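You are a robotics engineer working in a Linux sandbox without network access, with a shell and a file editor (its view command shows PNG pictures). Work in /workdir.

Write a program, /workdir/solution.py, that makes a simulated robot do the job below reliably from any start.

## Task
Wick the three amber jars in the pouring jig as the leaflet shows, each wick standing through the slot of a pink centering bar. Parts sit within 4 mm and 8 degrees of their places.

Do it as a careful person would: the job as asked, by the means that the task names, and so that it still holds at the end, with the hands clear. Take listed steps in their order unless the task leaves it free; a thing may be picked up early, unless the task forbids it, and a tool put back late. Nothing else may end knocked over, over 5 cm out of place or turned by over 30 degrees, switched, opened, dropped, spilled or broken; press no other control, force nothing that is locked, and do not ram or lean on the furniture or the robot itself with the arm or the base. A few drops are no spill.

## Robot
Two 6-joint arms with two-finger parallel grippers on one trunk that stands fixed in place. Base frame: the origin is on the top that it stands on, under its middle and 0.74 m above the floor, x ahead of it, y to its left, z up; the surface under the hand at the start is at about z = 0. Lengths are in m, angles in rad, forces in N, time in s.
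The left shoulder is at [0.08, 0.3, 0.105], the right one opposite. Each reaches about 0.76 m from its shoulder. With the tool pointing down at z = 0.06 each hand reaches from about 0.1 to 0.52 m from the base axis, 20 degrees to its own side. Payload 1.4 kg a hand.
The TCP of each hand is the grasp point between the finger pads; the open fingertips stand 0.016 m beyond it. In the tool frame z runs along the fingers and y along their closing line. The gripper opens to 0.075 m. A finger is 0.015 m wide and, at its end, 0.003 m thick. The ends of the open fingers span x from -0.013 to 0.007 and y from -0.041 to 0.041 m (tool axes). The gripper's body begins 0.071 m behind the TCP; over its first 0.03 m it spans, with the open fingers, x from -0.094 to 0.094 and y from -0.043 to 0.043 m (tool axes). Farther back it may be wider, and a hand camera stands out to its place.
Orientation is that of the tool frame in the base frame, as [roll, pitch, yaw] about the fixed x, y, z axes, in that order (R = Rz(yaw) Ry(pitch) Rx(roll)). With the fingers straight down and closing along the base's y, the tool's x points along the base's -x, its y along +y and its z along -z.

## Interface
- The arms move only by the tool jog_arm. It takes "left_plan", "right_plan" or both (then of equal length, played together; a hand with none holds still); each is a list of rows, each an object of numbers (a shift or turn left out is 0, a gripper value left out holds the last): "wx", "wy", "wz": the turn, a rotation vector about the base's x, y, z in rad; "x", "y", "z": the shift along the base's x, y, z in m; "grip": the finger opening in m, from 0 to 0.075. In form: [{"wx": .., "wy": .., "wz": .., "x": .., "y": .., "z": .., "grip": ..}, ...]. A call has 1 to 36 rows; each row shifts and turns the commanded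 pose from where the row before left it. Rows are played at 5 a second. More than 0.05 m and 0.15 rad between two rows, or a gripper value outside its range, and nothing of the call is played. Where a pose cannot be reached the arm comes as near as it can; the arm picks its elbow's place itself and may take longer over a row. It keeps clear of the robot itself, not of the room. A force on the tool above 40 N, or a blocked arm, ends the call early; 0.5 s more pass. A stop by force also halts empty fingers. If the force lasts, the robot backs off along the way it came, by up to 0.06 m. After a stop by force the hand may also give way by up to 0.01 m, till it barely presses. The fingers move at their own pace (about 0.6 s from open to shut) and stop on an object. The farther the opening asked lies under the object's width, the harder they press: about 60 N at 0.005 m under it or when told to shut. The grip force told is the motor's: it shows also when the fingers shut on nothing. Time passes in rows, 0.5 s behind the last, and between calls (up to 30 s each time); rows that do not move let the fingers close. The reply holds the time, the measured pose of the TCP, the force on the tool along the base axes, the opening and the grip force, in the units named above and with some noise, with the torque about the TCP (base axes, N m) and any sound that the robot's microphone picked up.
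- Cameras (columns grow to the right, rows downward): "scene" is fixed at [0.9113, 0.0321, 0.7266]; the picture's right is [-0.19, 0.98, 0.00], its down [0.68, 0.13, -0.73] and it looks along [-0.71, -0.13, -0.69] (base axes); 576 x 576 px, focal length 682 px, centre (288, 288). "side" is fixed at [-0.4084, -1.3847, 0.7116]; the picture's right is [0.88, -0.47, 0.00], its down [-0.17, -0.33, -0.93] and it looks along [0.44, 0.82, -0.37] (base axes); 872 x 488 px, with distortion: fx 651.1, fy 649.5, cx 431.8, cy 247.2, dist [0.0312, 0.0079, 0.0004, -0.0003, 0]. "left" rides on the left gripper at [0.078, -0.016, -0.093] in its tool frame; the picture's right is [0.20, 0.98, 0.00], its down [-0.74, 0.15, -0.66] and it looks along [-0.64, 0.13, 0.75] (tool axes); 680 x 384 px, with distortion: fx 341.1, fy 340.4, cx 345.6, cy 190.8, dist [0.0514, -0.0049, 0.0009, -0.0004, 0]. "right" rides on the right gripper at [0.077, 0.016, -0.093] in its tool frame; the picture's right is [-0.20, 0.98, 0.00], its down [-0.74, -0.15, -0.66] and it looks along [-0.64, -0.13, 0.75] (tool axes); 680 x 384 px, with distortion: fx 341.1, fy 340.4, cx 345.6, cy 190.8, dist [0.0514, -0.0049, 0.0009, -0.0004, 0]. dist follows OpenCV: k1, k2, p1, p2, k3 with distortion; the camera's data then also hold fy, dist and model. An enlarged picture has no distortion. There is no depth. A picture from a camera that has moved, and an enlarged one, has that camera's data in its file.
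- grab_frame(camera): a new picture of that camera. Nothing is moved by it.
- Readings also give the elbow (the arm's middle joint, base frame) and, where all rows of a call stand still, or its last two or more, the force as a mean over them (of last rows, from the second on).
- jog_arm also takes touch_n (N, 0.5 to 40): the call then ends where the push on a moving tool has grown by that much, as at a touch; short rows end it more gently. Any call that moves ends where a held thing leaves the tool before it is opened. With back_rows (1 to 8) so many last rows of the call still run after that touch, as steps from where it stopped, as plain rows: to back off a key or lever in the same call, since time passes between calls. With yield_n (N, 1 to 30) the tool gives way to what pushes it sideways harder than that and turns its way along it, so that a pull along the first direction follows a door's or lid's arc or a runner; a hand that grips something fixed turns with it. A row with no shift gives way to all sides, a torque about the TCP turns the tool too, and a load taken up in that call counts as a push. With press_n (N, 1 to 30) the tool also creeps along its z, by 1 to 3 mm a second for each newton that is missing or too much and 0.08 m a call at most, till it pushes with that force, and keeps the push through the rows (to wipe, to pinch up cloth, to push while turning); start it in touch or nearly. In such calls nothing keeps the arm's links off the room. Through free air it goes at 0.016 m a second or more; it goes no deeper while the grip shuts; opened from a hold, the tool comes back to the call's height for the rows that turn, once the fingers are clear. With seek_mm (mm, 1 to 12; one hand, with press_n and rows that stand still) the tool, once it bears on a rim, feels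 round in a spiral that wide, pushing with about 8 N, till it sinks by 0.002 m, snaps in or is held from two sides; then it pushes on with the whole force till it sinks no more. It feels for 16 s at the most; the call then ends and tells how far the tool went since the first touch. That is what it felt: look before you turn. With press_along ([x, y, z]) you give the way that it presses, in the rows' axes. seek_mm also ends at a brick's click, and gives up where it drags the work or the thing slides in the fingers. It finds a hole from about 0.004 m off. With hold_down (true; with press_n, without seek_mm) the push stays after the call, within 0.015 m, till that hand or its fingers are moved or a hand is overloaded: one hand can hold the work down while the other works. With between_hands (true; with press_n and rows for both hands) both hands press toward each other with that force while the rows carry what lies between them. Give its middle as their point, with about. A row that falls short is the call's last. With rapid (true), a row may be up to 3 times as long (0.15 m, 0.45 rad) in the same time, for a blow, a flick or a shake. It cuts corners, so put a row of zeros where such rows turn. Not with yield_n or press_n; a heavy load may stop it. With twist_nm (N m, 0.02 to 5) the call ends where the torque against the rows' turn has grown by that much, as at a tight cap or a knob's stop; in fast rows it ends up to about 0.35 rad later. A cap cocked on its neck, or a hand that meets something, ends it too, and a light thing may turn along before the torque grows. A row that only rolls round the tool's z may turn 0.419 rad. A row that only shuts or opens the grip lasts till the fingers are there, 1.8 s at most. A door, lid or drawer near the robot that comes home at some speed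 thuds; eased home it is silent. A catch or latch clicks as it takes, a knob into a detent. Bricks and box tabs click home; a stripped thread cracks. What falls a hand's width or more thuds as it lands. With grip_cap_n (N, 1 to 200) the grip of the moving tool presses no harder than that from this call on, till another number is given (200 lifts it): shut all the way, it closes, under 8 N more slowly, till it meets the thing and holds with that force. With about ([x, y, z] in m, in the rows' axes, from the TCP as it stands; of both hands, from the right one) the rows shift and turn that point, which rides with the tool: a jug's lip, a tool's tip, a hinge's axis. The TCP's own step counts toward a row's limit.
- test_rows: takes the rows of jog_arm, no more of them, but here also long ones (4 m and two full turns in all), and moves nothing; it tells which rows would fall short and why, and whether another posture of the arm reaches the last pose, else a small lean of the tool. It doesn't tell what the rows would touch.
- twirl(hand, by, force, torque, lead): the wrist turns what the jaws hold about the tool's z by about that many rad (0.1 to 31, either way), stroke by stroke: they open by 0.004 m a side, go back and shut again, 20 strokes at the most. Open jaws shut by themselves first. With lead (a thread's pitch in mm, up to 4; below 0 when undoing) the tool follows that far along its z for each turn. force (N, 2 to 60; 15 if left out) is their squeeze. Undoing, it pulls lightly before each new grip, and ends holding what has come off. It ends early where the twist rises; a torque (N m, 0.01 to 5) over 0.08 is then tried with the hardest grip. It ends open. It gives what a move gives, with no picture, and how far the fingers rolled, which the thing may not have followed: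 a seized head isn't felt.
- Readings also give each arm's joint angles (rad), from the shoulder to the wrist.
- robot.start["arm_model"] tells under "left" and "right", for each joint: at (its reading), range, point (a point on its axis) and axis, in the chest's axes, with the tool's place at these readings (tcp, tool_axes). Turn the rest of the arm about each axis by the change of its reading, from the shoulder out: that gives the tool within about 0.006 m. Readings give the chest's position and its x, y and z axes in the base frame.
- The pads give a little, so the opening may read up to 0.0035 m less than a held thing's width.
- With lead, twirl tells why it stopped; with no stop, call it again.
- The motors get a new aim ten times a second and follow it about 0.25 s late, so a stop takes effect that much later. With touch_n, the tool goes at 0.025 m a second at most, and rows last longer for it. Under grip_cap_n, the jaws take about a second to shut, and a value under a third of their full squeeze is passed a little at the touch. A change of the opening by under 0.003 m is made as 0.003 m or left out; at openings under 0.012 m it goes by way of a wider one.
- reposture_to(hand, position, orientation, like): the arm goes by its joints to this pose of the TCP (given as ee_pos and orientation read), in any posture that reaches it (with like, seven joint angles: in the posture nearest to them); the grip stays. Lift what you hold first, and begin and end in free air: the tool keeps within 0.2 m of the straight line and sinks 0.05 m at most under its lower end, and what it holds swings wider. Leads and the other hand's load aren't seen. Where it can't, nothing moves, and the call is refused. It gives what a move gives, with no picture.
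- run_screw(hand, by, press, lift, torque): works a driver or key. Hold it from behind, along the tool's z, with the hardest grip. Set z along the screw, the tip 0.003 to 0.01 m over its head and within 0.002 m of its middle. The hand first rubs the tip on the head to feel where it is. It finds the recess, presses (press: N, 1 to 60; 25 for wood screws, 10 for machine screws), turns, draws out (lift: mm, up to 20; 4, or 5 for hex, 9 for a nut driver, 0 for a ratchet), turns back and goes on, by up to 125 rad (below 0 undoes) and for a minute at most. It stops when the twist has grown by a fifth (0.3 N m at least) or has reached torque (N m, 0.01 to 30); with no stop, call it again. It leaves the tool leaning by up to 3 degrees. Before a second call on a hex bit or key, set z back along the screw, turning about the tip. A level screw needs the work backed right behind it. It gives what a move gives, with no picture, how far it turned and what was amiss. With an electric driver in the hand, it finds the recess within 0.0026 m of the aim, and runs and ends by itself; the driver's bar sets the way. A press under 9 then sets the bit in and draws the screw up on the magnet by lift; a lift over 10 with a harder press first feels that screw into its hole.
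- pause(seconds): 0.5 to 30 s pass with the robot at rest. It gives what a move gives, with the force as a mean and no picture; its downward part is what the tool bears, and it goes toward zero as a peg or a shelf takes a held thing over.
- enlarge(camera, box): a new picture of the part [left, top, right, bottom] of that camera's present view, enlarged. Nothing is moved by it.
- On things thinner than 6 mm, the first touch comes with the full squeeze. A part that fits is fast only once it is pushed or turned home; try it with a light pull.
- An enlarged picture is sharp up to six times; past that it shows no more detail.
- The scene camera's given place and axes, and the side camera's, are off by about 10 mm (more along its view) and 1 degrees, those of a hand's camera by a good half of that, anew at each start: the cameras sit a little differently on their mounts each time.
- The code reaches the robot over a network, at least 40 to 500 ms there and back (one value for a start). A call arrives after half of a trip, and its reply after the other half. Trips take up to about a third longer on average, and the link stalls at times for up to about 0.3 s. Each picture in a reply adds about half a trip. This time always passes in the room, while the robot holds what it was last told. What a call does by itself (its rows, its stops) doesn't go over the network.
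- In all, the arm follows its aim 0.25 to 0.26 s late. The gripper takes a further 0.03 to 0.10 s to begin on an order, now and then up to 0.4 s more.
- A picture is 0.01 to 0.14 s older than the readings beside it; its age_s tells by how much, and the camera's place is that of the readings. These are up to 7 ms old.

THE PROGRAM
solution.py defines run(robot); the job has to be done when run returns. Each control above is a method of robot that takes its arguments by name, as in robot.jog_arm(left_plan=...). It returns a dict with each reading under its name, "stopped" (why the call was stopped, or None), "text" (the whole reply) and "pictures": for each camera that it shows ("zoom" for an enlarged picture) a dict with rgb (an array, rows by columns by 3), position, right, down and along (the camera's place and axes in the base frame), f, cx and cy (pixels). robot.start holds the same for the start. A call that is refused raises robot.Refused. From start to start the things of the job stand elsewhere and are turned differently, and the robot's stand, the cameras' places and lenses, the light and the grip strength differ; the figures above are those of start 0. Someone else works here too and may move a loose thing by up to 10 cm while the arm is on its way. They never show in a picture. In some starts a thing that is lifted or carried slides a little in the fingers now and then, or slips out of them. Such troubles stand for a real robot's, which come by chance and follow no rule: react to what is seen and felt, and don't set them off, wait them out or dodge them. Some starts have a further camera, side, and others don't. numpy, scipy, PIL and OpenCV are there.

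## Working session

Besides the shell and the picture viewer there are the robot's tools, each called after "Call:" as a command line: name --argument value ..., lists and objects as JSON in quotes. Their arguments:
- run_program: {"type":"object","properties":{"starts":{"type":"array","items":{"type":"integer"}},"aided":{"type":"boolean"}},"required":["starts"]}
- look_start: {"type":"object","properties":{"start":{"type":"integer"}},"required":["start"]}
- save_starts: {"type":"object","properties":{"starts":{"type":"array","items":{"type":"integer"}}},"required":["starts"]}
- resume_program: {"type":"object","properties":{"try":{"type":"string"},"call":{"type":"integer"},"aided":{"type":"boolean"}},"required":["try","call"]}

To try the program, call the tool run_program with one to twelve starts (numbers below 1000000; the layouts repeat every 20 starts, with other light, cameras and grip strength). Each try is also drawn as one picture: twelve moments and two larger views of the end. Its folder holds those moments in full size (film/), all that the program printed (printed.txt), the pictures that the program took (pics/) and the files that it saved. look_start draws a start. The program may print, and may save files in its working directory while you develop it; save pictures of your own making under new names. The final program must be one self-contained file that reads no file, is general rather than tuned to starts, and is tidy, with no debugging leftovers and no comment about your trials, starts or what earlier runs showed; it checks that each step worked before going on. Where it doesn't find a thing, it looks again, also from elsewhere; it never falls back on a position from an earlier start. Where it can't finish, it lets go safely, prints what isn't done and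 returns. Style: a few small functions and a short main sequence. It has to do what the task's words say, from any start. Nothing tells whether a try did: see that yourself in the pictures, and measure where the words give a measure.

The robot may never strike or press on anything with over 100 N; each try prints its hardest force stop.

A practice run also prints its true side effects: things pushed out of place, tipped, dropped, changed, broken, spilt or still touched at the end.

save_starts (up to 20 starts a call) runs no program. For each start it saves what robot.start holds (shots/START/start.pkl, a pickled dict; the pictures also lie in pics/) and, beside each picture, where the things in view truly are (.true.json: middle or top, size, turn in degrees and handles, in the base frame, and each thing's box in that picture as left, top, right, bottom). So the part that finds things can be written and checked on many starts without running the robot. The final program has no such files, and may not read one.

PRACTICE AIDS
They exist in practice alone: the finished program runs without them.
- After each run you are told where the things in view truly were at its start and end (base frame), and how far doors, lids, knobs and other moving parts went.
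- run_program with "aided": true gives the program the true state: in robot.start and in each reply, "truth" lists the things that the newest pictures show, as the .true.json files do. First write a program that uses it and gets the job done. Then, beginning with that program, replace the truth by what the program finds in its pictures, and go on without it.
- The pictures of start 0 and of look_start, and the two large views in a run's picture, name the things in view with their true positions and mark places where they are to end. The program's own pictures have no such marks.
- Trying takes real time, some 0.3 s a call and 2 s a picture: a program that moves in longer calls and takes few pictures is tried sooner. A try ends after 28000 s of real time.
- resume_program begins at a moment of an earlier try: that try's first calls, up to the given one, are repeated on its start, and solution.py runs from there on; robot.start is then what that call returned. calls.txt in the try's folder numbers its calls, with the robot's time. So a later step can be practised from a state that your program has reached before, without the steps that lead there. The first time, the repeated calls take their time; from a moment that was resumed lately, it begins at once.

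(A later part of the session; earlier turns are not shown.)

```bash
cd /workdir && cat src/c_vision.py src/d_chain.py src/e_arm.py
```

```text
# ---------------------------------------------------------------- vision

class Body:
    """Something with a pose. With a covariance the pose may be fitted; with a parent it rides on that."""

    def __init__(self, T, shape=None, cov=None, parent=None):
        self.shape, self.parent = shape, parent
        self.expect(T, cov)

    def expect(self, T, cov):
        self.local, self.prior, self.cov, self.doubt = T, T, cov, cov

    @property
    def T(self):
        return self.local if self.parent is None else self.parent.T @ self.local

    def surprise(self):
        """The squared distance from the prior, in standard deviations."""
        off = to_twist(inv(self.prior) @ self.local)
        return off @ inv(self.cov) @ off

    def chain(self):
        return [self] + (self.parent.chain() if self.parent else [])


def ramp(value, low, high):
    return np.clip((value - low) / (high - low), 0, 1)


def colour_map(rgb, colour):
    """How well each pixel fits a named colour, from 0 to 1."""
    hue, sat, value = cv2.split(cv2.cvtColor(rgb, cv2.COLOR_RGB2HSV))
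    hue = (hue + 90) % 360 - 90
    sat = sat * value / (value + 0.03)
    if colour == 'pink':
        return ramp(hue, -65, -50) * ramp(hue, 0, -8) * ramp(sat, 0.15, 0.3)
    if colour == 'amber':
        return ramp(hue, -15, -5) * ramp(hue, 37, 29) * ramp(sat, 0.3, 0.6)
    if colour == 'wick':
        return ramp(hue, 3, 12) * ramp(hue, 38, 31) * ramp(sat, 0.3, 0.55)
    if colour == 'wood':
        return ramp(hue, 22, 30) * ramp(hue, 55, 47) * ramp(sat, 0.15, 0.35)
    if colour == 'black':
        return ramp(value, 0.6, 0.2) * ramp(sat * value, 0.15, 0.08)
    return ramp(sat, 0.3, 0.12) * ramp(value, 0.1, 0.25)


class View(Body):
    """A picture without distortion, with the pose of its camera and what may block its sight."""

    def __init__(self, picture, T, cov=None, parent=None, blockers=()):
        super().__init__(T, None, cov, parent)
        self.focal = np.array([picture['f'], picture.get('fy', picture['f'])])
        self.centre = np.array([picture['cx'], picture['cy']]) - 0.5
        rgb = np.asarray(picture['rgb'], np.float32) / 255
        if 'dist' in picture:
            K = np.array([[self.focal[0], 0, self.centre[0]], [0, self.focal[1], self.centre[1]], [0, 0, 1]])
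            rgb = cv2.undistort(rgb, K, np.array(picture['dist'], float))
        self.border = np.array([20, 10] if 'dist' in picture else [0, 0])
        self.rgb = cv2.GaussianBlur(rgb, (0, 0), 0.6)
        self.size = np.array(rgb.shape[1::-1])
        self.picture, self.blockers, self.layers = picture, list(blockers), {}

    def project(self, points):
        local = apply(inv(self.T), points)
        depth = np.maximum(local[..., 2], 1e-3)
        return local[..., :2] / depth[..., None] * self.focal + self.centre, depth

    def inside(self, pixels, margin=5):
        return np.all((pixels > self.border + margin) & (pixels < self.size - 1 - self.border - margin), axis=-1)

    def sees(self, points, others, but=None):
        """Which points lie in the picture with nothing known before them."""
        pixels, depth = self.project(points)
        eye, seen = self.T[:3, 3], self.inside(pixels) & (depth > 0.02)
        rays, distance = unit(points - eye), norm(points - eye, axis=1)
        for body in [*self.blockers, *others]:
            if body is not but:
                seen[seen] = first_hit(eye, rays[seen], body, MM) > distance[seen] - 0.002
        return seen

    def sample(self, colour, pixels, blur=0):
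        """Red, green, blue and the fit to the colour at a table of pixels."""
        level = max(0, round(np.log2(max(blur, 0.1)) + 1))
        if (colour, level) not in self.layers:
            layer = np.dstack([np.sqrt(self.rgb + 0.02), colour_map(self.rgb, colour)])
            self.layers[colour, level] = cv2.GaussianBlur(layer, (0, 0), 2.0 ** (level - 1)) if level else layer
        return cv2.remap(self.layers[colour, level], pixels.astype(np.float32), None, cv2.INTER_LINEAR,
                         borderMode=cv2.BORDER_REPLICATE)


def first_hit(origin, rays, body, grow=0.0):
    """How far each ray runs before it enters the body."""
    back = inv(body.T)
    origin, rays = apply(back, origin), rays @ back[:3, :3].T
    nearest = np.full(len(rays), np.inf)
    offset = body.shape.middle - origin
    close = np.flatnonzero(offset @ offset - np.maximum(rays @ offset, 0) ** 2 < (body.shape.radius + 2 * grow) ** 2)
    for planes in body.shape.planes if len(close) else []:
        rate = rays[close] @ planes[:, :3].T
        run = (grow - planes[:, :3] @ origin - planes[:, 3]) / np.where(np.abs(rate) < 1e-9, 1e-9, rate)
        enter, leave = np.where(rate < 0, run, 0).max(1), np.where(rate >= 0, run, np.inf).min(1)
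        nearest[close] = np.minimum(nearest[close], np.where(enter < leave, enter, np.inf))
    return nearest


class Contour:
    """The edges of a thing that a view should show, and the colour steps found near them."""

    def __init__(self, view, thing, others):
        self.view, self.thing = view, thing
        rows, T, eye = thing.shape.edges, thing.T, view.T[:3, 3]
        points, kind = apply(T, rows[:, :3]), rows[:, 12]
        tangent, n1, n2 = (rows[:, i:i + 3] @ T[:3, :3].T for i in (3, 6, 9))
        rays = unit(points - eye)
        front1, front2 = np.sum(n1 * rays, 1) < 0, np.sum(n2 * rays, 1) < 0
        pixels, depth = view.project(points)
        keep = np.where(kind == ROUND, front1 != front2, np.where(kind == HOLE, front1, front1 | front2))
        keep = np.flatnonzero(keep & view.inside(pixels) & (depth > 0.02) & (norm(np.cross(tangent, rays), axis=1) > 0.2))
        distance = norm(points - eye, axis=1)
        keep = keep[first_hit(eye, rays[keep], thing) > distance[keep] - 0.004]
        self.possible = len(keep)
        keep = keep[view.sees(points[keep], others, thing)]
        out = unit(np.cross(tangent[keep], rays[keep]))
        out *= np.sign(np.sum(out * (n1 + n2)[keep], 1))[:, None]
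        self.local, self.pixels = rows[keep, :3], pixels[keep]
        self.scale = view.focal[0] / depth[keep]
        along = view.project(points[keep] + 1e-4 * tangent[keep])[0] - self.pixels
        self.normal = unit(along[:, ::-1] * (1, -1))
        self.normal *= np.sign(np.sum(self.normal * (view.project(points[keep] + 1e-4 * out)[0] - self.pixels), 1))[:, None]
        self.inset = thing.shape.rim * self.scale[:, None] * self.normal
        beside = unit(points[keep] + 0.5 * MM * out - eye)
        self.hole, self.plain = kind[keep] == HOLE, kind[keep] == PLAIN
        self.outline = np.isinf(first_hit(eye, beside, thing)) & ~self.plain

    def scan(self, span):
        """Finds the colour steps within span (m) of each edge point, and weighs them."""
        self.span = np.maximum(span * self.scale, 2.5)
        step = self.span / 12
        offsets = step[:, None] * np.arange(-18, 19)
        across = self.pixels[:, None] + offsets[..., None] * self.normal[:, None]
        along = self.normal[:, None, ::-1] * (1, -1) * np.maximum(step, 1.2)[:, None, None]
        profile = np.mean([self.view.sample(self.thing.shape.colour, across + k * along, np.median(step))
                           for k in (-1, 0, 1)], 0)
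        slope = (profile[:, 4:, :3] - profile[:, :-4, :3])[:, 3:-3]
        light = slope.mean(2)
        strength = np.sqrt(light ** 2 + 3 * np.sum((slope - light[..., None]) ** 2, 2))
        before, here, after = strength[:, :-2], strength[:, 1:-1], strength[:, 2:]
        peak = (here >= before) & (here > after)
        self.found = offsets[:, 6:-6] + step[:, None] * peak * (after - before) / (4 * here - 2 * before - 2 * after + 1e-9)
        inner, outer = profile[:, :-12, 3], profile[:, 12:, 3]
        if self.thing.shape.rim:
            inner = np.maximum(inner, self.view.sample(self.thing.shape.colour, across - self.inset[:, None])[:, :-12, 3])
        fits = np.where(self.outline[:, None], 0.15 + 0.35 * inner + 0.5 * np.clip(inner - outer, 0, 1), 0.1 + 0.4 * inner)
        fits = np.where(self.hole[:, None], 0.1 + 0.7 * (light[:, 1:-1] < 0), fits)
        fits[self.plain] = 0.4
        self.weight = peak * fits * here ** 2 / (here ** 2 + 0.04 ** 2) * np.sqrt(here / (here.max(1, keepdims=True) + 1e-9))

    def match(self, width):
        """Per edge point: the miss in pixels, its trust, and how the miss grows as the point moves."""
        points = apply(self.thing.T, self.local)
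        pixels, depth = self.view.project(points)
        misses = self.found - np.sum((pixels - self.pixels) * self.normal, 1)[:, None]
        likely = self.weight * np.exp(-0.5 * (misses / (width * self.span[:, None])) ** 2)
        rows, best = np.arange(len(points)), likely.argmax(1)
        gain = self.normal * self.view.focal
        gain = np.c_[gain, -np.sum(gain * (pixels - self.view.centre) / self.view.focal, 1)] / depth[:, None]
        return misses[rows, best], likely[rows, best], points, gain @ self.view.T[:3, :3].T


def contours(pairs, others):
    return [c for c in (Contour(view, thing, others) for view, thing in pairs) if len(c.local) > 3]


def refine(bodies, pairs, others, spans):
    """Moves the bodies till the edges of each (view, thing) pair lie on those in the picture."""
    size = 6 * len(bodies)
    for span in spans:
        seen = contours(pairs, others)
        for contour in seen:
            contour.scan(span * MM)
        for width in (0.6, 0.45, 0.33, 0.25):
            stiffness, pull = np.zeros((size, size)), np.zeros(size)
            for contour in seen:
                miss, trust, points, gain = contour.match(width)
                J = np.zeros((len(miss), size))
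                for i, body in enumerate(bodies):
                    sign = (body in contour.thing.chain()) - (body in contour.view.chain())
                    R, origin = body.T[:3, :3], body.T[:3, 3]
                    J[:, 6 * i:6 * i + 6] = sign * np.c_[gain @ R, np.cross(points - origin, gain) @ R]
                noise = 1.0 + (0.3 * MM * contour.scale) ** 2 + (0.2 * contour.span) ** 2
                weight = trust / (trust + 0.15) / noise
                stiffness += J.T @ (J * weight[:, None])
                pull += J.T @ (miss * weight)
            for i, body in enumerate(bodies):
                part, hold = slice(6 * i, 6 * i + 6), inv(body.cov)
                stiffness[part, part] += hold
                pull[part] -= hold @ to_twist(inv(body.prior) @ body.local)
            for body, twist in zip(bodies, np.linalg.solve(stiffness, pull).reshape(-1, 6)):
                body.local = body.local @ from_twist(twist)
    for i, body in enumerate(bodies):
        body.doubt = inv(stiffness)[6 * i:6 * i + 6, 6 * i:6 * i + 6]


def search(body, pairs, others, spans, tries=600):
    """Draws poses of one body about its prior and homes in on the one whose outlines part the colours best."""
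    rng, cov = np.random.default_rng(0), body.cov
    for span in spans:
        twists = rng.multivariate_normal(np.zeros(6), cov, tries, method='cholesky')
        twists[0] = 0
        turns = Rotation.from_rotvec(twists[:, 3:]).as_matrix()
        off = twists + to_twist(inv(body.prior) @ body.local)
        scores, count = np.zeros(tries), 1
        for c in contours(pairs, others):
            pick = np.flatnonzero(c.outline)[::max(1, c.outline.sum() // 120)]
            if not len(pick):
                continue
            points = apply(inv(body.T) @ c.thing.T, c.local[pick])
            if body in c.thing.chain():
                points = points @ turns.transpose(0, 2, 1) + twists[:, None, :3]
            else:
                points = (points - twists[:, None, :3]) @ turns
            pixels = c.view.project(apply(body.T, points))[0]
            reach = max(span * MM * np.median(c.scale), 1.5)
            inner, outer = (c.view.sample(c.thing.shape.colour, pixels - c.inset[pick] / 2 + k * reach * c.normal[pick],
                                          0.6 * reach)[..., 3] for k in (-1, 1))
            scores += np.sum((inner - outer) * c.view.inside(pixels, 0), 1)
            count += len(pick)
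        scores = scores / count - 0.004 * np.sum(off @ inv(body.cov) * off, 1)
        best = twists[np.argsort(-scores)[:tries // 25]]
        body.local = body.local @ from_twist(best[:5].mean(0))
        cov = np.cov(best.T) + 0.15 * cov


def seek(body, pairs, others, span, tries=1000):
    """Like search, but by the colour steps within span (mm) of all edges; colour alone misleads on glass."""
    rng, cov, tables, slopes = np.random.default_rng(0), body.cov, [], []
    for contour in contours(pairs, others):
        contour.scan(span * MM)
        _, _, points, gain = contour.match(1)
        R, origin = body.T[:3, :3], body.T[:3, 3]
        slopes.append(np.c_[gain @ R, np.cross(points - origin, gain) @ R] * 12 / contour.span[:, None])
        tables.append(np.max(contour.weight[:, None] * np.exp(-0.5 * (np.arange(-16, 17)[:, None] - (
            contour.found * 12 / contour.span[:, None])[:, None]) ** 2), 2))
    if tables:
        table, slope, best = np.vstack(tables), np.vstack(slopes), np.zeros((1, 6))
        for _ in range(5):
            twists = best[rng.integers(len(best), size=tries)] + rng.multivariate_normal(np.zeros(6), cov, tries, method='cholesky')
            off = twists + to_twist(inv(body.prior) @ body.local)
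            scores = table[np.arange(len(table)), np.clip(twists @ slope.T + 16.5, 0, 32).astype(int)].mean(1)
            best, cov = twists[np.argsort(0.003 * np.sum(off @ inv(body.cov) * off, 1) - scores)[:tries // 40]], cov / 5
        body.local = body.local @ from_twist(best[0])


def agreement(pairs, others, span=2):
    """How well the pictures bear out the outlines (0 to 1), and the share of the edges that is in sight."""
    trusts, shown, possible = [[0.0]], 0, 1
    for view, thing in pairs:
        c = Contour(view, thing, others)
        shown, possible = shown + len(c.local), possible + c.possible
        if len(c.local) > 3:
            c.scan(span * MM)
            trusts.append(c.match(0.3)[1][c.outline | c.hole])
    return np.concatenate(trusts).mean(), shown / possible


# ---------------------------------------------------------------- kinematics

JOINTS = [0, 1, 3, 4, 5, 6]
ERROR_SIZES = np.r_[[2.5 * DEG] * 6,                          # joint zeros
                    0.02, 0.02, 0.008, [1 * DEG] * 3,         # the arm's foot
                    [0.7 * DEG] * 6,                          # sag per N m
                    [0.7 * MM] * 3, [0.2 * DEG] * 3,          # the tool
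                    [0.5 * MM] * 3, [0.12 * DEG] * 3]         # the rest, which holds near one posture only


def tool_down(heading, pitch=0.0):
    """Fingers down, the camera looking along the heading, the tips swung ahead by the pitch."""
    return rot(heading * Z) @ rot(-pitch * Y) @ np.diag([-1.0, 1, -1])


class Chain:
    """An arm's kinematics, with errors (joint zeros, base, tool, sag) that are learnt from its camera."""

    def __init__(self, start, side):
        model, chest = start['arm_model'][side], np.array(start['chest position'])
        self.at, self.limits = np.array(model['at'])[JOINTS], np.array(model['range'])[JOINTS]
        self.points, self.axes = np.array(model['point'])[JOINTS] + chest, unit(np.array(model['axis'])[JOINTS])
        self.tool = pose(model['tcp'] + chest, Rotation.from_matrix(np.array(model['tool_axes']).T).as_matrix())
        self.errors, self.cov = np.zeros(30), np.diag(ERROR_SIZES ** 2)

    def frames(self, q, base=np.eye(4)):
        """Tool poses, joint points and joint axes for rows of joint angles."""
        T, points, axes = np.tile(base, (len(q), 1, 1)), [], []
        for angle, point, axis in zip((q - self.at).T, self.points, self.axes):
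            points.append(T[:, :3, :3] @ point + T[:, :3, 3])
            axes.append(T[:, :3, :3] @ axis)
            step = np.tile(np.eye(4), (len(q), 1, 1))
            step[:, :3, :3] = Rotation.from_rotvec(np.outer(angle, axis)).as_matrix()
            step[:, :3, 3] = point - step[:, :3, :3] @ point
            T = T @ step
        return T @ self.tool, np.stack(points, 1), np.stack(axes, 1)

    def true_frames(self, q, errors=None):
        zeros, base, sag, tool, rest = (self.errors if errors is None else errors).reshape(5, 6)
        T, points, axes = self.frames(q + zeros)
        lever = (T @ [-0.03, 0, -0.12, 1])[:, None, :3] - points
        load = np.sum(np.cross(lever, -12 * Z) * axes, -1)
        foot = pose(self.points[0])
        T, points, axes = self.frames(q + zeros + sag * load, foot @ from_twist(base) @ inv(foot))
        return T @ from_twist(tool + rest), points, axes

    def solve(self, poses, frames=None, near=None):
        """Joint angles for tool poses, and how far they stay from their limits (below 0: out of reach)."""
        poses, frames = np.reshape(poses, (-1, 4, 4)), frames or self.true_frames
        wrist = (poses @ [-0.04, 0, -0.17, 1])[:, :2] - self.points[0, :2]
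        bearing = np.arctan2(wrist[:, 1], wrist[:, 0])
        roll = (np.arctan2(-poses[:, 0, 1], poses[:, 1, 1]) - bearing + np.pi) % (2 * np.pi) - np.pi
        q = np.tile(self.at if near is None else near, (len(poses), 1))
        if near is None:
            q[:, 0], q[:, 5] = bearing * self.axes[0, 2], roll * np.sign(self.axes[5, 2])
        for _ in range(25):
            T, points, axes = frames(q)
            turn = Rotation.from_matrix(poses[:, :3, :3] @ T[:, :3, :3].transpose(0, 2, 1)).as_rotvec()
            miss = np.c_[poses[:, :3, 3] - T[:, :3, 3], 0.3 * turn]
            if np.abs(miss).max() < 1e-5:
                break
            J = np.concatenate([np.cross(axes, T[:, None, :3, 3] - points), 0.3 * axes], -1)
            step = np.linalg.solve(J @ J.transpose(0, 2, 1) + 1e-5 * np.eye(6), J @ miss[..., None])[..., 0]
            q = q + step * 0.5 / np.maximum(np.abs(step).max(1, keepdims=True), 0.5)
        margin = np.minimum(q - self.limits[:, 0], self.limits[:, 1] - q).min(1)
        return q, np.where(np.abs(miss).max(1) < 2e-4, margin, -1)

    def predict(self, q):
        """The true tool pose, its covariance, and its slopes by the errors."""
        T = self.true_frames(q[None])[0][0]
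        slopes = np.transpose([to_twist(inv(T) @ self.true_frames(q[None], self.errors + step)[0][0]) / 1e-4
                               for step in 1e-4 * np.eye(30)])
        return T, slopes @ self.cov @ slopes.T + spread(0.15, 0.04), slopes

    def learn(self, q, hand):
        """Kalman step from a hand that was fitted to pictures with predict() as its prior."""
        T, cov, slopes = self.predict(q)
        gain = self.cov @ slopes.T @ inv(cov)
        change = gain @ to_twist(inv(T) @ hand.T)
        self.cov = self.cov - gain @ (cov - hand.doubt) @ gain.T
        self.cov += np.diag((0.002 * ERROR_SIZES) ** 2) + np.diag((0.03 * change) ** 2)
        self.errors = self.errors + change

    def forget(self, turned):
        """Lets the posture-bound errors fade as the joints turn."""
        keep = np.r_[np.ones(24), np.full(6, np.exp(-turned / 0.6))]
        self.errors = self.errors * keep
        self.cov = self.cov * np.outer(keep, keep) + np.diag((1 - keep ** 2) * ERROR_SIZES ** 2)


# ---------------------------------------------------------------- arms

OPEN, TOUCH = 0.075, 6.5
TIPS = np.array([0, 0, 0.013])


class Trouble(Exception):
    """A step did not work out."""


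def camera_pose(picture):
    axes = np.column_stack([picture['right'], picture['down'], picture['along']])
    return pose(picture['position'], Rotation.from_matrix(axes).as_matrix())


def clearance(parts, obstacles, enough=0.03):
    """About the least distance between any of the parts and any obstacle or the table."""
    least = enough
    placed = [(other.shape, other.T) for other in obstacles]
    middles = np.array([apply(T, shape.middle) for shape, T in placed]).reshape(-1, 3)
    radii = np.array([shape.radius for shape, _ in placed])
    for part in parts:
        here = part.T
        least = min(least, apply(here, part.shape.cloud)[:, 2].min())
        for i in np.flatnonzero(norm(middles - apply(here, part.shape.middle), axis=1) - radii - part.shape.radius < least):
            shape, T = placed[i]
            between = inv(T) @ here
            least = min(least, shape.distance(apply(between, part.shape.cloud)).min(),
                        part.shape.distance(apply(inv(between), shape.cloud)).min())
    return least


def rows_between(start, end, stride):
    shift, turn = end[:3, 3] - start[:3, 3], rotvec(end[:3, :3] @ start[:3, :3].T)
    count = int(max(norm(shift) / stride, norm(turn) / 0.12)) + 1
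    return [dict(zip(('x', 'y', 'z', 'wx', 'wy', 'wz'), (np.r_[shift, turn] / count).tolist())) for _ in range(count)]


class Arm:
    """One arm, moved by true tool poses in the jig's world."""

    def __init__(self, cell, side, start):
        self.cell, self.side, self.sign = cell, side, 1 if side == 'left' else -1
        self.chain, self.q, self.load = Chain(start, side), None, None
        self.read(start)
        self.lens = start['pictures'][side]
        self.mount = inv(self.reading) @ camera_pose(self.lens)
        self.shoulder = Body(pose(self.chain.points[0] * (X + Y)), SHOULDER)

    def read(self, reply):
        value = lambda name: reply[f'{self.side}_{name}']
        self.reading = pose(value('ee_pos'), Rotation.from_euler('xyz', value('orientation')).as_matrix())
        self.gap, self.force = value('finger_gap'), np.array(value('contact_force'))
        q = self.chain.solve(self.reading, self.chain.frames, np.array(value('joint angles'))[JOINTS])[0][0]
        self.chain.forget(0 if self.q is None else norm(q - self.q))
        self.q = q
        self.renew()

    def renew(self):
        T, cov, _ = self.chain.predict(self.q)
        self.hand = Body(T, cov=cov)
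        if self.load:
            self.load.parent = self.hand

    def learn(self):
        self.chain.learn(self.q, self.hand)
        self.renew()

    def parts(self, hand, gap):
        """Two fingers, palm and camera of the hand."""
        fingers = [Body(pose(side * gap / 2 * Y), shape, parent=hand) for side, shape in FINGERS.items()]
        return fingers + [Body(np.eye(4), PALM, parent=hand), Body(self.mount, CAMERA, parent=hand)]

    def links(self):
        _, (points,), (axes,) = self.chain.true_frames(self.q[None])
        lines = [(points[i], unit(points[i + 1] - points[i])) for i in (1, 2)]
        return [Body(pose(at, np.column_stack([np.cross(axes[1], way), axes[1], way])), LINK) for at, way in lines]

    def bearing(self, point):
        return np.arctan2(*(point - self.chain.points[0])[1::-1])

    def reachable(self, T):
        """The pose, leaned outward no more than it takes to reach it."""
        axis = rot(self.bearing(T[:3, 3]) * Z) @ -Y
        poses = [pose(T[:3, 3], rot(axis * lean * DEG) @ T[:3, :3]) for lean in range(0, 60, 3)]
        margin = self.chain.solve(poses)[1]
        return poses[np.argmax(np.minimum(margin, 4 * DEG))]

    def lookout(self, x, y, heading, pitch, z=0.19):
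        """A pose to look from; y and the heading (degrees) count toward the arm's own side."""
        place = np.array([x, self.sign * y, z])
        roll = np.clip(self.sign * heading * DEG - self.bearing(place), -95 * DEG, 95 * DEG)
        return self.reachable(pose(place, tool_down(self.bearing(place) + roll, pitch * DEG)))

    def jog(self, rows, **options):
        """Plays rows; returns why they were stopped, if they were."""
        for first in range(0, len(rows), 36):
            reply = self.cell.robot.jog_arm(**{self.side + '_plan': rows[first:first + 36]}, **options)
            for arm in self.cell.arms:
                arm.read(reply)
            if self.load and (not self.holds(self.load.grasp) or 'left the tool' in (reply['stopped'] or '')):
                lost, self.load = self.load, None
                self.cell.forget(lost)
                raise Trouble(f'a {lost.kind.name} slipped out of the fingers')
            if reply['stopped']:
                return reply['stopped']

    def follow(self, path, stride=0.025, **options):
        poses = [self.reading, *self.chain.frames(np.array(path))[0]]
        return self.jog([row for a, b in zip(poses, poses[1:]) for row in rows_between(a, b, stride)], **options)

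    def step(self, T, stride=0.008, **options):
        """A short straight move."""
        q, margin = self.chain.solve(T, near=self.q)
        if margin[0] < -2 * DEG:
            raise Trouble(f'the {self.side} arm cannot reach its aim')
        return self.follow(q, stride, **options)

    def settle(self, T, within=0.6 * MM, tries=5):
        """Corrects what the soft joints fell short by."""
        for _ in range(tries):
            miss = to_twist(inv(T) @ self.hand.T)
            if norm(miss[:3]) < within and norm(miss[3:]) < 15 * within:
                break
            if self.step(T):
                raise Trouble(f'the {self.side} arm was stopped')

    def advance(self, T, stride=0.005):
        """Goes straight to T in short steps and stops where something holds it back; returns how far short it is."""
        start, lag = self.hand.T, 0
        way, along = to_twist(inv(start) @ T), unit((T - start)[:3, 3])
        count = int(norm(way[:3]) / stride) + 1
        short = lambda aim: (aim - self.hand.T)[:3, 3] @ along
        for k in range(1, count + 4):
            aim = start @ from_twist(way * min(1, k / count))
            stopped = self.step(aim)
            lag += short(aim)
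            if stopped or -self.force @ along > TOUCH or lag > 0.012 or k >= count and short(T) < 0.6 * MM:
                break
        return short(T)

    def grip(self, gap):
        if gap == 0 or abs(gap - self.gap) > 0.002:
            self.jog([{'grip': float(gap)}, {'x': 0.0}])

    def holds(self, grasp):
        return max(grasp.width - 0.005, 0.1 * MM) < self.gap < grasp.width + 0.003

    def room(self, T, gap, obstacles, load=None):
        hand = Body(T)
        carried = [Body(load.local, load.shape, parent=hand)] if load else []
        return clearance(self.parts(hand, gap) + carried, obstacles)

    def route(self, goal, height):
        """Joint angles along a way up to the height, across, and down to the goal."""
        legs = []
        for T in (self.hand.T, goal):
            rises = np.linspace(0, max(height - T[2, 3], 0), int(max(height - T[2, 3], 0) / 0.02) + 2)[1:]
            legs.append(self.chain.solve([self.reachable(shifted(T, rise * Z)) for rise in rises])[0])
        count = int(np.abs(legs[1][-1] - legs[0][-1]).max() / 0.07) + 2
        return np.vstack([legs[0][:-1], np.linspace(legs[0][-1], legs[1][-1], count), legs[1][-2::-1],
                          self.chain.solve(goal)[0]])

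    def travel(self, goal, lowest=0.0):
        """Goes to the goal by the lowest way that keeps clear of everything known."""
        if self.chain.solve(goal)[1][0] < -2 * DEG:
            raise Trouble(f'the {self.side} arm cannot reach its aim')
        obstacles = self.cell.obstacles(self, [self.load])
        room = lambda T: self.room(T, self.gap, obstacles, self.load)
        ends = [(T[:3, 3], room(T)) for T in (self.hand.T, goal)]
        best = None
        for height in np.arange(max(lowest, min(self.hand.T[2, 3], goal[2, 3])), 0.33, 0.025):
            path = self.route(goal, height)
            poses = self.chain.true_frames(path)[0]
            lack = max(min(0.018, *(gap + 0.3 * norm(T[:3, 3] - at) - MM for at, gap in ends)) - room(T) for T in poses)
            if best is None or lack < best[0] - MM:
                best = lack, path
            if lack <= 0:
                break
        if best[0] > 0.012:
            raise Trouble(f'the {self.side} arm finds no free way')
        if self.follow(best[1]):
            raise Trouble(f'the {self.side} arm was stopped on its way')
```

```bash
cd /workdir && cat src/f_kinds.py src/g_finding.py
```

```text
# ---------------------------------------------------------------- the parts

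def probes(inner, outer):
    """Points that should (+1) and should not (-1) show a thing's colour, its origin first."""
    return np.array([(*p, 1) for p in [(0, 0, 0), *inner]] + [(*p, -1) for p in outer]) * (MM, MM, MM, 1)


def turned(degrees):
    return pose(R=rot(np.array(degrees) * DEG))


class Grasp:
    """The tool's pose in a part's frame, from where the fingertips touch it (mm).

    The fingers may come in rolled by one of the slack angles: shutting, they turn the part square.
    The part is set down in the pose `down`, from which it settles upright.
    """

    def __init__(self, touch, pitch, width, cost, turn=(0, 0, 0), slack=(0,), down=(0, 0, 0)):
        frame = pose(np.array(touch) * MM) @ turned(turn)
        tool = pose(R=tool_down(0, pitch * DEG)) @ pose(-TIPS)
        self.T, self.down = frame @ tool, turned(down)
        self.takes = [(cost + (roll / 10) ** 2, frame @ turned((roll, 0, 0)) @ tool) for roll in slack]
        self.width, self.gap = width * MM, min(OPEN, (width + 19) * MM)


class Kind:
    """One sort of part: how it looks, rests, is gripped and goes into its place.

    seat: its height over the board when in place. entry: how far above that it first meets the work.
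    `grasps` take it to its place; `turners` only serve to stand it upright.
    """

    def __init__(self, name, shape, probes, rests, turns, seat, entry, grasps, turners):
        self.name, self.shape, self.probes = name, shape, probes
        self.rests = [turned(turn)[:3, :3] for turn in rests]
        self.turns = [turned(360 * i / turns * Z) for i in range(turns)]
        self.seat, self.entry, self.grasps, self.turners = seat * MM, entry * MM, grasps, turners

    def resting(self, R, spot, ground):
        """The pose in which it meets the ground, let down over a spot."""
        points = self.shape.cloud @ R.T + spot * (X + Y)
        return pose((*spot[:2], np.max(ground(points) - points[:, 2])), R)


SLACK = (0, 7, -7, 14, -14, 21, -21)
JARS = Kind('jar', JAR, probes(ring(23, -24, 6) + ring(23, 24, 6), ring(42, 0, 6)),
            rests=[(0, 0, 0), (0, 90, 0)], turns=24, seat=36, entry=16,
            grasps=[Grasp((0, 0, 4), pitch, 56, abs(pitch - 10) / 30) for pitch in (0, 10, 20, 30, 45)],
            turners=[Grasp((0, 0, 0), pitch, 56, 1) for pitch in (55, 65, -45)])
WICKS = Kind('wick', WICK, probes([(0, 0, z) for z in (-32, -20, -10, 10, 20, 32, 42)], ring(16, 10, 4) + 2 * box((0,), (0,), (-62, 62))),
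             rests=[(0, 0, 0), (0, 96, 0), (93, 0, 0)], turns=2, seat=57, entry=56,
             grasps=[Grasp((0, 0, 29), pitch, 1.8, abs(pitch - 12) / 15, (0, 0, 90)) for pitch in (10, 15, 20, 25, 35, 45, 55)],
             turners=[Grasp((0, 0, 5), pitch, 12.7, 1) for pitch in (45, 55, -45)])
BARS = Kind('bar', BAR, probes(box((-33, -17, 17, 33), (-8, 8), (2,)), box((-25, 25), (-24, 24), (0,)) + box((-50, 50), (0,), (0,))),
            rests=[(0, 0, 0), (90, 0, 0), (180, 0, 0)], turns=2, seat=69, entry=42,
            grasps=[Grasp((0, 0, z), pitch, 24, abs(pitch - 10) / 30 + max(z, 0), slack=SLACK)
                    for pitch in (-10, 0, 10, 20, 30) for z in (-1.5, 1.5)],
            turners=[Grasp((0, side * 3, 0), pitch, 16, abs(pitch) / 30, (-side * 90, 0, 0), SLACK, (side * 38, 0, 0))
                     for pitch in (-15, 0, 15, 30) for side in (1, -1)])
KINDS = JARS, WICKS, BARS


class Thing(Body):
    """A jar, wick or bar; `level` tells that it rests on one flat surface."""

    def __init__(self, kind, T, level):
        super().__init__(T, kind.shape)
        self.kind, self.level, self.grasp = kind, level, None
        self.loosen(5)

    @property
    def upright(self):
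        return self.T[2, 2] > 0.75

    def loosen(self, mm):
        """Expects it to rest within about so many millimetres of where it was."""
        T, spin = self.T, 0.1 if self.kind is JARS else 3 * mm
        if self.level:
            up = max((rest[2] * side for rest in self.kind.rests for side in (1, (-1, -1, 1))), key=lambda up: up @ T[2, :3])
            if self.kind is not JARS or abs(T[2, 2]) > 0.5:
                T = T @ pose(R=rot(np.cross(up, T[2, :3])))
            cov = reframed(spread((mm, mm, 0.7), (0.7, 0.7, spin if T[2, 2] > 0.5 else 3 * mm)), pose(R=T[:3, :3].T))
        else:
            cov = spread(mm, (2 * mm, 2 * mm, spin))
        self.parent = None
        self.expect(T, cov)

    def grip(self, hand, local, mm):
        """Expects it between the pads, where it may have slid and swung."""
        self.parent, self.level = hand, False
        self.expect(local, reframed(spread((mm, 0.3, mm), (0.6, 1.2 * mm, 0.6)), inv(local) @ pose(TIPS / 2)))


# ---------------------------------------------------------------- finding things

SPOTS = np.array([(x, y, 0) for x in np.arange(0.06, 0.58, 0.005) for y in np.arange(-0.5, 0.5, 0.005)])
BELIEF = 0.28
HEADINGS = [rot(angle * DEG * Z) for angle in range(0, 360, 12)]


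def votes(colour, points, views, others):
    """How well the points have the colour, as a mean over the views that see them."""
    total, count = np.zeros(len(points)), np.zeros(len(points))
    for view in views:
        seen = np.flatnonzero(view.sees(points, others))
        if len(seen):
            pixels, depth = view.project(points[seen])
            reach = 0.002 * view.focal[0] / np.median(depth)
            fit = cv2.dilate(colour_map(view.rgb, colour), np.ones((2 * round(reach) + 1,) * 2))
            total[seen] += cv2.GaussianBlur(fit, (0, 0), reach / 2)[tuple(pixels.round().astype(int).T[::-1])]
            count[seen] += 1
    return total / (count + 0.3)


def guesses(colour, probes, middles, rest, views, others, count):
    """The likeliest poses by colour alone. A probe is a point and +1 or -1: whether it should have the colour."""
    middles = middles[votes(colour, middles + rest @ probes[0, :3], views, others) > 0.2]
    points = middles[:, None, None] + np.array([probes[:, :3] @ (turn @ rest).T for turn in HEADINGS])
    cells, which = np.unique((points.reshape(-1, 3) / 0.002).round().astype(int) @ [1 << 24, 1 << 12, 1],
                             return_index=True, return_inverse=True)[1:]
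    fits = votes(colour, points.reshape(-1, 3)[cells], views, others)[which].reshape(points.shape[:3])
    scores, found = fits ** (2 - probes[:, 3]) @ probes[:, 3] / np.sum(probes[:, 3] > 0), []
    while len(found) < count and scores.max(initial=0) > 0.2:
        i, k = np.unravel_index(scores.argmax(), scores.shape)
        found.append((scores[i, k], pose(middles[i], HEADINGS[k] @ rest)))
        scores[norm(middles - middles[i], axis=1) < 0.025] = 0
    return found


def find_jig(view):
    """How well the jig agrees with this one view, and its pose by that view."""
    spots = probes(box((44, -44, 128, -128), (0, 34, -34), (0,)) + box(POCKETS, (36, -36), (0,)),
                   box(range(-120, 121, 60), (65, -65), (-11,)) + box((155, -155), (25, -25), (-11,)))
    best = 0, None
    for _, T in guesses('wood', spots, SPOTS[::3] + JIG_TOP * Z, np.eye(3), [view], [], 4):
        jig = Body(T @ pose((BOARD_TOP - JIG_TOP) * Z, rot(np.pi * (T[0, 1] < 0) * Z)), JIG, spread(np.array([8, 8, 15]), 3.5))
        search(jig, [(view, jig)], [], [10, 7, 5, 3, 2])
        jig.prior = jig.local
        refine([jig], [(view, jig), (view, Body(np.eye(4), BOARD, parent=jig))], [jig], [6, 3, 2, 1])
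        score, share = agreement([(view, jig)], [])
        best = max(best, (score * min(1, 1.5 * share), jig.T), key=lambda entry: entry[0])
    return best


def best_views(thing, views, others, count=4):
    """The views that show most of the thing, largest."""
    points = apply(thing.T, thing.shape.cloud)
    worth = [view.sees(points, others, thing).mean() ** 2 * np.sqrt(view.focal[0] / view.project(points)[1].mean())
             for view in views]
    return [views[i] for i in np.argsort(worth)[::-1][:count] if worth[i] > 0.15 * max(worth) + 1]


def fit_loosely(thing, views, others):
    """Fits a thing that may be some millimetres off; returns how well it then agrees."""
    pairs = [(view, thing) for view in best_views(thing, views, others)]
    search(thing, pairs, others, [5, 4, 3, 2, 1.5])
    thing.loosen(3)
    refine([thing], pairs, others, [3, 2, 1.5])
    return agreement(pairs, others, 3)[0]


def absent(thing, views, others):
    """Whether some view looks at where the thing was, and none shows its colour there."""
    points = apply(thing.T, thing.kind.probes[thing.kind.probes[:, 3] > 0, :3])
    others = [other for other in others if other is not thing]
    shown = [votes(thing.shape.colour, points, [view], others).mean() for view in views if view.sees(points, others).mean() > 0.8]
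    return max(shown, default=1) < 0.15


def candidates(cell, kind, T):
    """What a hint may stand for: colour does not tell every heading, nor whether it leans on the board's edge."""
    angles = (0, 180) if abs(T[2, 2]) < 0.5 else (0, 60, 120) if kind is WICKS else (0,)
    around = np.array(ring(0.02 + np.abs(kind.shape.cloud[:, :2]).max(), 0))
    heights = cell.ground(T[:3, 3] + around)
    downhill = unit((heights.max() - heights) @ around)
    for R in (rot(angle * DEG * Z) @ T[:3, :3] for angle in angles):
        for height in np.unique(heights[heights < JIG_TOP] if heights.min() < JIG_TOP else heights):
            yield Thing(kind, kind.resting(R, T[:3, 3], lambda points: height), True)
        for tilt in (11, 22) if np.ptp(heights) and kind is not WICKS else ():
            yield Thing(kind, kind.resting(rot(np.cross(Z, downhill) * tilt * DEG) @ R, T[:3, 3], cell.ground), False)


def plausibility(cell, thing):
    """Favours things that stand upright and level, and that neither float nor sink in."""
    points = apply(thing.T, thing.shape.cloud)
    off = points[:, 2].min() - cell.ground(thing.T[None, :3, 3] if thing.level else points).min()
    return 0.03 * thing.level - 0.05 * (not thing.upright) - 25 * max(0, abs(off) - 0.002)


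def identify(cell, kind, hints, views):
    """The thing that fits best near the hinted poses, after its score."""
    return max(((fit_loosely(thing, views, cell.solids()) + plausibility(cell, thing), thing)
                for T in hints for thing in candidates(cell, kind, T)), key=lambda entry: entry[0])


def find_in_places(cell, kind, views):
    """Adds the things of a kind that stand in their places and are not known yet."""
    for place in cell.places(kind):
        if len(cell.all(kind)) < 3 and {thing.kind for thing in cell.at(place)} == set(KINDS[:KINDS.index(kind)]):
            thing = Thing(kind, place, True)
            if fit_loosely(thing, views, cell.solids()) > BELIEF + 0.05:
                cell.things.append(thing)


def find(cell, kind, views, spots):
    """Adds the loose things of a kind that the views show at the spots and that are not known yet."""
    free = lambda T: all(other.shape.distance(apply(inv(other.T), T[:3, 3])) > 0.004 for other in cell.things)
    missing, ground, hints, found = 3 - len(cell.all(kind)), cell.ground(spots), [], []
    for rest, height in itertools.product(kind.rests, np.unique(ground)) if missing else []:
        middles = spots[ground == height] + (height - (kind.shape.cloud @ rest[2]).min()) * Z
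        hints += guesses(kind.shape.colour, kind.probes, middles, rest, views, cell.solids(), 5)
    hints.sort(key=lambda hint: -hint[0])
    for _ in range(missing + 3):
        hints = [hint for hint in hints if free(hint[1])]
        if not hints or sum(worth > 1.2 * hints[0][0] for worth, _ in found) >= missing:
            break
        near = [norm((T - hints[0][1])[:2, 3]) < 0.025 for _, T in hints]
        poses = {round(T[2, 2], 1): T for (vote, T), here in zip(hints[::-1], near[::-1]) if here and vote > 0.7 * hints[0][0]}
        score, thing = identify(cell, kind, poses.values(), views)
        if score > BELIEF and free(thing.T):
            cell.things.append(thing)
            found.append((score * hints[0][0] * (3 if thing.upright else 2) * 0.7 ** cell.doubts(thing), thing))
        hints = [hint for hint, here in zip(hints, near) if not here]
    for _, thing in sorted(found, key=lambda entry: -entry[0])[missing:]:
        cell.things.remove(thing)
```

```bash
cd /workdir && cat src/h_cell.py src/i_planning.py
```

```text
# ---------------------------------------------------------------- the workplace

def zoom_box(lens, T, points):
    """A box round the points in the picture of a camera at this pose; None if they are out of it."""
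    local = apply(inv(T), points)
    flat = local[:, :2] / np.maximum(local[:, 2:], 1e-3)
    flat = flat * (1 + lens.get('dist', [0])[0] * np.minimum(np.sum(flat ** 2, 1, keepdims=True), 2))
    pixels, size = flat * lens['f'] + (lens['cx'], lens['cy']), np.array(lens['rgb'].shape[1::-1])
    middle = (pixels.min(0) + pixels.max(0)) / 2
    half = size / 2 * np.clip(np.max((np.ptp(pixels, axis=0) + 16) / size), 1 / 5, 1)
    if np.all((middle > 0) & (middle < size)):
        middle = np.clip(middle, half, size - half)
        return [round(edge) for edge in np.r_[middle - half, middle + half]]


class Cell:
    """The robot, and what it knows of the things before it. The jig fixes the frame."""

    def __init__(self, robot):
        self.robot, self.things, self.doubted, self.jig, self.surveys = robot, [], [], None, 0
        self.arms = [Arm(self, side, robot.start) for side in ('left', 'right')]
        self.lens = robot.start['pictures']['scene']
        self.scene = Body(camera_pose(self.lens), cov=spread(12, 1))
        self.fixed, self.leaflet = [Body(np.eye(4), TRUNK)], []

    def all(self, kind):
        return [thing for thing in self.things if thing.kind is kind]

    def solids(self):
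        return self.fixed + self.things

    def ground(self, points):
        """The height of the table, the board or the jig at these points."""
        return np.max([np.where(body.shape.distance(apply(inv(body.T), points * (X + Y) + (top - MM) * Z)) < 0, top, 0)
                       for body, top in ((self.board, BOARD_TOP), (self.jig, JIG_TOP))], 0)

    def places(self, kind):
        return [self.jig.T @ pose((x * MM, 0, kind.seat)) for x in POCKETS]

    def at(self, place):
        """The things that stand in or over the same pocket."""
        return [thing for thing in self.things if thing.parent is None and norm((thing.T - place)[:2, 3]) < 0.02]

    def forget(self, thing):
        self.things.remove(thing)
        self.doubted.append(thing.T[:3, 3])

    def doubts(self, thing):
        """How often a thing was given up at this spot."""
        return sum(norm((spot - thing.T[:3, 3])[:2]) < 0.015 for spot in self.doubted)

    def robot_parts(self, arms):
        return [part for arm in arms for part in arm.parts(arm.hand, arm.gap) + arm.links() + [arm.shoulder]]

    def obstacles(self, arm, but):
        others = self.robot_parts([other for other in self.arms if other is not arm])
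        return [body for body in self.solids() if body not in but] + self.leaflet + others + [arm.shoulder]

    def view(self, arm=None, focus=None):
        """A new picture from an arm's camera or the scene's; with a focus, enlarged round those points if they show."""
        name, lens, parent, mount = (arm.side, arm.lens, arm.hand, arm.mount) if arm else \
            ('scene', self.lens, self.scene, np.eye(4))
        blockers = self.robot_parts([other for other in self.arms if other is not arm])
        blockers += arm.parts(arm.hand, arm.gap)[:3] if arm else []
        if focus is None:
            return View(self.robot.grab_frame(camera=name)['pictures'][name], mount, parent=parent, blockers=blockers)
        box = zoom_box(lens, parent.T @ mount, focus)
        if box and View(lens, mount, parent=parent, blockers=blockers).sees(focus, self.leaflet).mean() > 0.2:
            return View(self.robot.enlarge(camera=name, box=box)['pictures']['zoom'], mount, parent=parent, blockers=blockers)

    def calibrate(self, arm):
        """Finds where the arm's camera sits, from the fingers in its pictures."""
        mount, pairs = Body(arm.mount, cov=spread(np.array([4.5, 4.5, 9]), 0.4)), []
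        for gap in (0.03, OPEN):
            arm.grip(gap)
            view = View(self.view(arm).picture, np.eye(4), parent=mount)
            pairs += [(view, finger) for finger in arm.parts(None, arm.gap)[:2]]
        search(mount, pairs, [], [5, 4, 3, 2, 1.5, 1, 1])
        refine([mount], pairs, [], [2, 1, 1])
        arm.mount = mount.T

    def anchor(self, view):
        """Looks for the jig in a view; if it is there, it becomes the frame and sets that camera right."""
        score, T = find_jig(view)
        if score > 0.42:
            self.jig = Body(pose((*T[:2, 3], BOARD_TOP), rot(np.arctan2(T[1, 0], T[0, 0]) * Z)), JIG)
            self.board, self.leaflet = Body(self.jig.T, BOARD), [Body(self.jig.T, LEAFLET)]
            self.fixed += [self.jig, self.board]
            view.parent.local = self.jig.T @ inv(T) @ view.parent.T
            refine([view.parent], [(view, self.jig), (view, self.board)], self.solids(), [2, 1])
        return score > 0.42

    def fix(self, view):
        """Corrects the pose of the view's camera by the jig and the board; tells whether they were seen."""
        body, pairs, best = view.parent, [(view, self.jig), (view, self.board)], (0.2, None, None)
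        for spans in ([], [5, 3, 2], [12, 9, 7, 5, 3, 2]):
            body.local = body.prior
            search(body, pairs[:1], self.solids(), spans)
            refine([body], pairs, self.solids(), [5, 3, 2, 1])
            score, share = agreement(pairs[:1], self.solids())
            if score > best[0] + 0.02 and share > 0.15 and body.surprise() < 40:
                best = score, body.local, body.doubt
        body.local, body.doubt = (body.prior, body.cov) if best[1] is None else best[1:]
        return best[1] is not None

    def station(self, arm):
        """Where an idle arm waits, its camera looking at the jig from a little before its line."""
        return arm.lookout(self.jig.T[0, 3] + 0.15, arm.sign * self.jig.T[1, 3] + 0.28, -80, 35, 0.17)

    def outlooks(self, arm):
        """Poses from which the arm's camera sees the jig and the table round it."""
        x, y, swing = self.jig.T[0, 3], arm.sign * self.jig.T[1, 3], (0, 1, -1)[self.surveys % 3]
        return [arm.lookout(x - 0.06, y + 0.05, -15 + 25 * swing, 0, 0.18), arm.lookout(x + 0.15, y + 0.1, -125, 5 - 15 * swing, 0.18),
                arm.lookout(0.28 - 0.06 * swing, 0.22, 10 + 40 * swing, 0), self.station(arm)]

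    def start(self):
        """Raises the arms, calibrates their cameras and finds the jig."""
        first = View(self.lens, np.eye(4), parent=self.scene, blockers=self.robot_parts(self.arms))
        for arm in self.arms:
            arm.travel(arm.lookout(0.24, 0.24, -80, 15, 0.21), 0.2)
        for arm in self.arms:
            self.calibrate(arm)
        found = self.anchor(self.view()) or self.anchor(first)
        for x, y, heading in ((0.3, 0.42, -60), (0.15, 0.5, 20), (0.2, 0.17, -30)):
            if not found:
                for arm in self.arms:
                    arm.travel(arm.lookout(x, y, heading, 10, 0.21), 0.2)
                found = any(self.anchor(self.view(arm)) for arm in (None, *self.arms))
        if not found:
            raise Trouble('the jig is not to be seen')
        self.scene.expect(self.scene.T, self.scene.doubt + spread(0.2, 0.02))

    def survey(self):
        """Looks over the table with every camera."""
        views, unfixed = [], []
        for arm in self.arms:
            for T in self.outlooks(arm):
                arm.travel(T, 0.17)
                views.append(self.view(arm))
                if self.fix(views[-1]):
                    arm.learn()
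                else:
                    unfixed.append((views[-1], arm, arm.q))
        for view, arm, q in unfixed:
            view.parent.local = arm.chain.predict(q)[0]
        self.surveys += 1
        return views + [self.view()]



    def park(self, arm):
        """Sends the arm to its station, unless it is there; returns the views that this gave."""
        if norm((arm.hand.T - self.station(arm))[:3, 3]) < 0.02:
            return []
        arm.travel(self.station(arm), 0.15)
        arm.grip(OPEN)
        return [self.refresh(arm)]

    def refresh(self, arm):
        """Checks the arm's pose against the jig; returns the view."""
        view = self.view(arm)
        if self.fix(view):
            arm.learn()
            view.parent = arm.hand
        return view

    def look(self, arm, things):
        """Fits the cameras and the things to close pictures; returns how well each thing agrees."""
        focus = np.vstack([apply(thing.T, 1.35 * thing.shape.cloud) for thing in things])
        views = [view for view in (self.view(source, focus) for source in (*self.arms, None)) if view]
        own = {thing: [(view, thing) for view in views] for thing in things}
        for thing in things:
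            seek(thing, own[thing], self.solids(), 8)
        eyes = [other.hand for other in self.arms] + [self.scene]
        refine(eyes + things, list(itertools.product(views, things + [self.jig, self.board])), self.solids(), [3, 2, 1.5, 1])
        scores = [agreement(own[thing], self.solids())[0] for thing in things]
        if min(scores) > BELIEF:
            arm.chain.learn(arm.q, arm.hand)
        self.scene.local = self.scene.prior
        for other in self.arms:
            other.renew()
        return scores


# ---------------------------------------------------------------- planning

BACK, HOVER = 0.045, 0.009
Move = namedtuple('Move', 'cost arm thing grasp take goal entry')
NO_MOVE = Move(np.inf, *[None] * 6)


def backed(T, distance=BACK):
    return T @ pose(-distance * Z)


def easiest(arm, costs, poses, before, gap, obstacles):
    """Of tool poses the one that the arm takes best, coming from the pose before it: its cost and index."""
    q, margin = arm.chain.solve([*poses, *map(before, poses)])
    margin = margin.reshape(2, -1).min(0)
    reach = norm(np.array(poses)[:, :2, 3] - arm.chain.points[0, :2], axis=1)
    costs = costs + 0.15 * q[:len(poses), 5] ** 2 + 3 * reach ** 2 + np.maximum(0, 2 - margin / (6 * DEG)) ** 2
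    best = np.inf, 0
    for i in np.argsort(costs):
        if margin[i] > 2 * DEG and costs[i] < best[0]:
            room = min(arm.room(T, gap, obstacles) for T in (poses[i], before(poses[i])))
            if room > MM:
                best = min(best, (costs[i] + max(0, 2 - room / 0.006) ** 2, i))
    return best


def taking(cell, arm, thing, grasp):
    """The cost of this grasp, and the tool's pose for it in the thing's frame."""
    costs, takes = zip(*[(cost, turn @ T) for cost, T in grasp.takes for turn in thing.kind.turns])
    cost, i = easiest(arm, np.array(costs), [thing.T @ T for T in takes], backed, grasp.gap,
                      cell.obstacles(arm, cell.at(thing.T)))
    return cost, takes[i]


def leaving(cell, arm, grasp, goals, entry, but):
    """The cost of bringing a part to the easiest of the goals, and that goal."""
    cost, i = easiest(arm, 0, [goal @ grasp.T for goal in goals], lambda T: shifted(T, (entry + HOVER) * Z),
                      grasp.width + 0.01, cell.obstacles(arm, but))
    return cost, goals[i]


def direct_moves(cell, kind, things, places):
    """For each thing and each place the easiest move between them."""
    table = [[NO_MOVE for _ in places] for _ in things]
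    for arm, grasp in itertools.product(cell.arms, kind.grasps):
        takes = [taking(cell, arm, thing, grasp) for thing in things]
        goals = [leaving(cell, arm, grasp, [place @ turn for turn in kind.turns], kind.entry, cell.at(place)) for place in places]
        for (row, thing, (there, take)), (k, (here, goal)) in itertools.product(zip(table, things, takes), enumerate(goals)):
            if there + here < row[k].cost and all(other is thing or other.kind is not kind for other in cell.at(goal)):
                row[k] = Move(there + here, arm, thing, grasp, take, goal, kind.entry)
    return table


def setting_down(cell, arm, thing, grasp):
    """The cost of standing the thing on a free spot of the board before the jig, and the pose to leave it in."""
    spots = apply(cell.jig.T, np.array(box(range(-160, 161, 40), (100, 130, 160), (0,))) * MM)
    others = np.array([other.T[:3, 3] for other in cell.things if other is not thing] + [[0, 0, 1]])
    room = norm(spots[:, None, :2] - others[:, :2], axis=2).min(1)
    spots = spots[np.argsort(0.2 * norm(spots - spots.mean(0), axis=1) - np.minimum(room, 0.11))[:4]]
    return leaving(cell, arm, grasp, [thing.kind.resting(R @ grasp.down[:3, :3], spot, cell.ground)
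                                      for spot in spots for R in HEADINGS], 0, [thing])


def relay(cell, thing):
    """A move that stands the thing upright on a free spot, where it is easier to take."""
    best = NO_MOVE
    for arm, grasp in itertools.product(cell.arms, thing.kind.grasps if thing.upright else thing.kind.turners):
        there, take = taking(cell, arm, thing, grasp)
        if there < best.cost:
            here, goal = setting_down(cell, arm, thing, grasp)
            if there + here < best.cost:
                best = Move(there + here, arm, thing, grasp, take, goal, 0)
    return best


def plan(cell, kind, things, places):
    """The next move toward filling the places with the things."""
    if not things:
        raise Trouble(f'a {kind.name} is not to be seen')
    table = direct_moves(cell, kind, things, places)
    pairings = [[row[k] for row, k in zip(table, order)] for order in itertools.permutations(range(len(places)))]
    move = min(min(pairings, key=lambda moves: sum(min(move.cost, 30) for move in moves)), key=lambda move: move.cost)
    if move.cost > 20:
        move = min([move._replace(cost=move.cost - 15)] + [relay(cell, thing) for thing in things], key=lambda move: move.cost)
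    if np.isinf(move.cost):
        raise Trouble(f'no {kind.name} can be taken where it lies')
    return move
```

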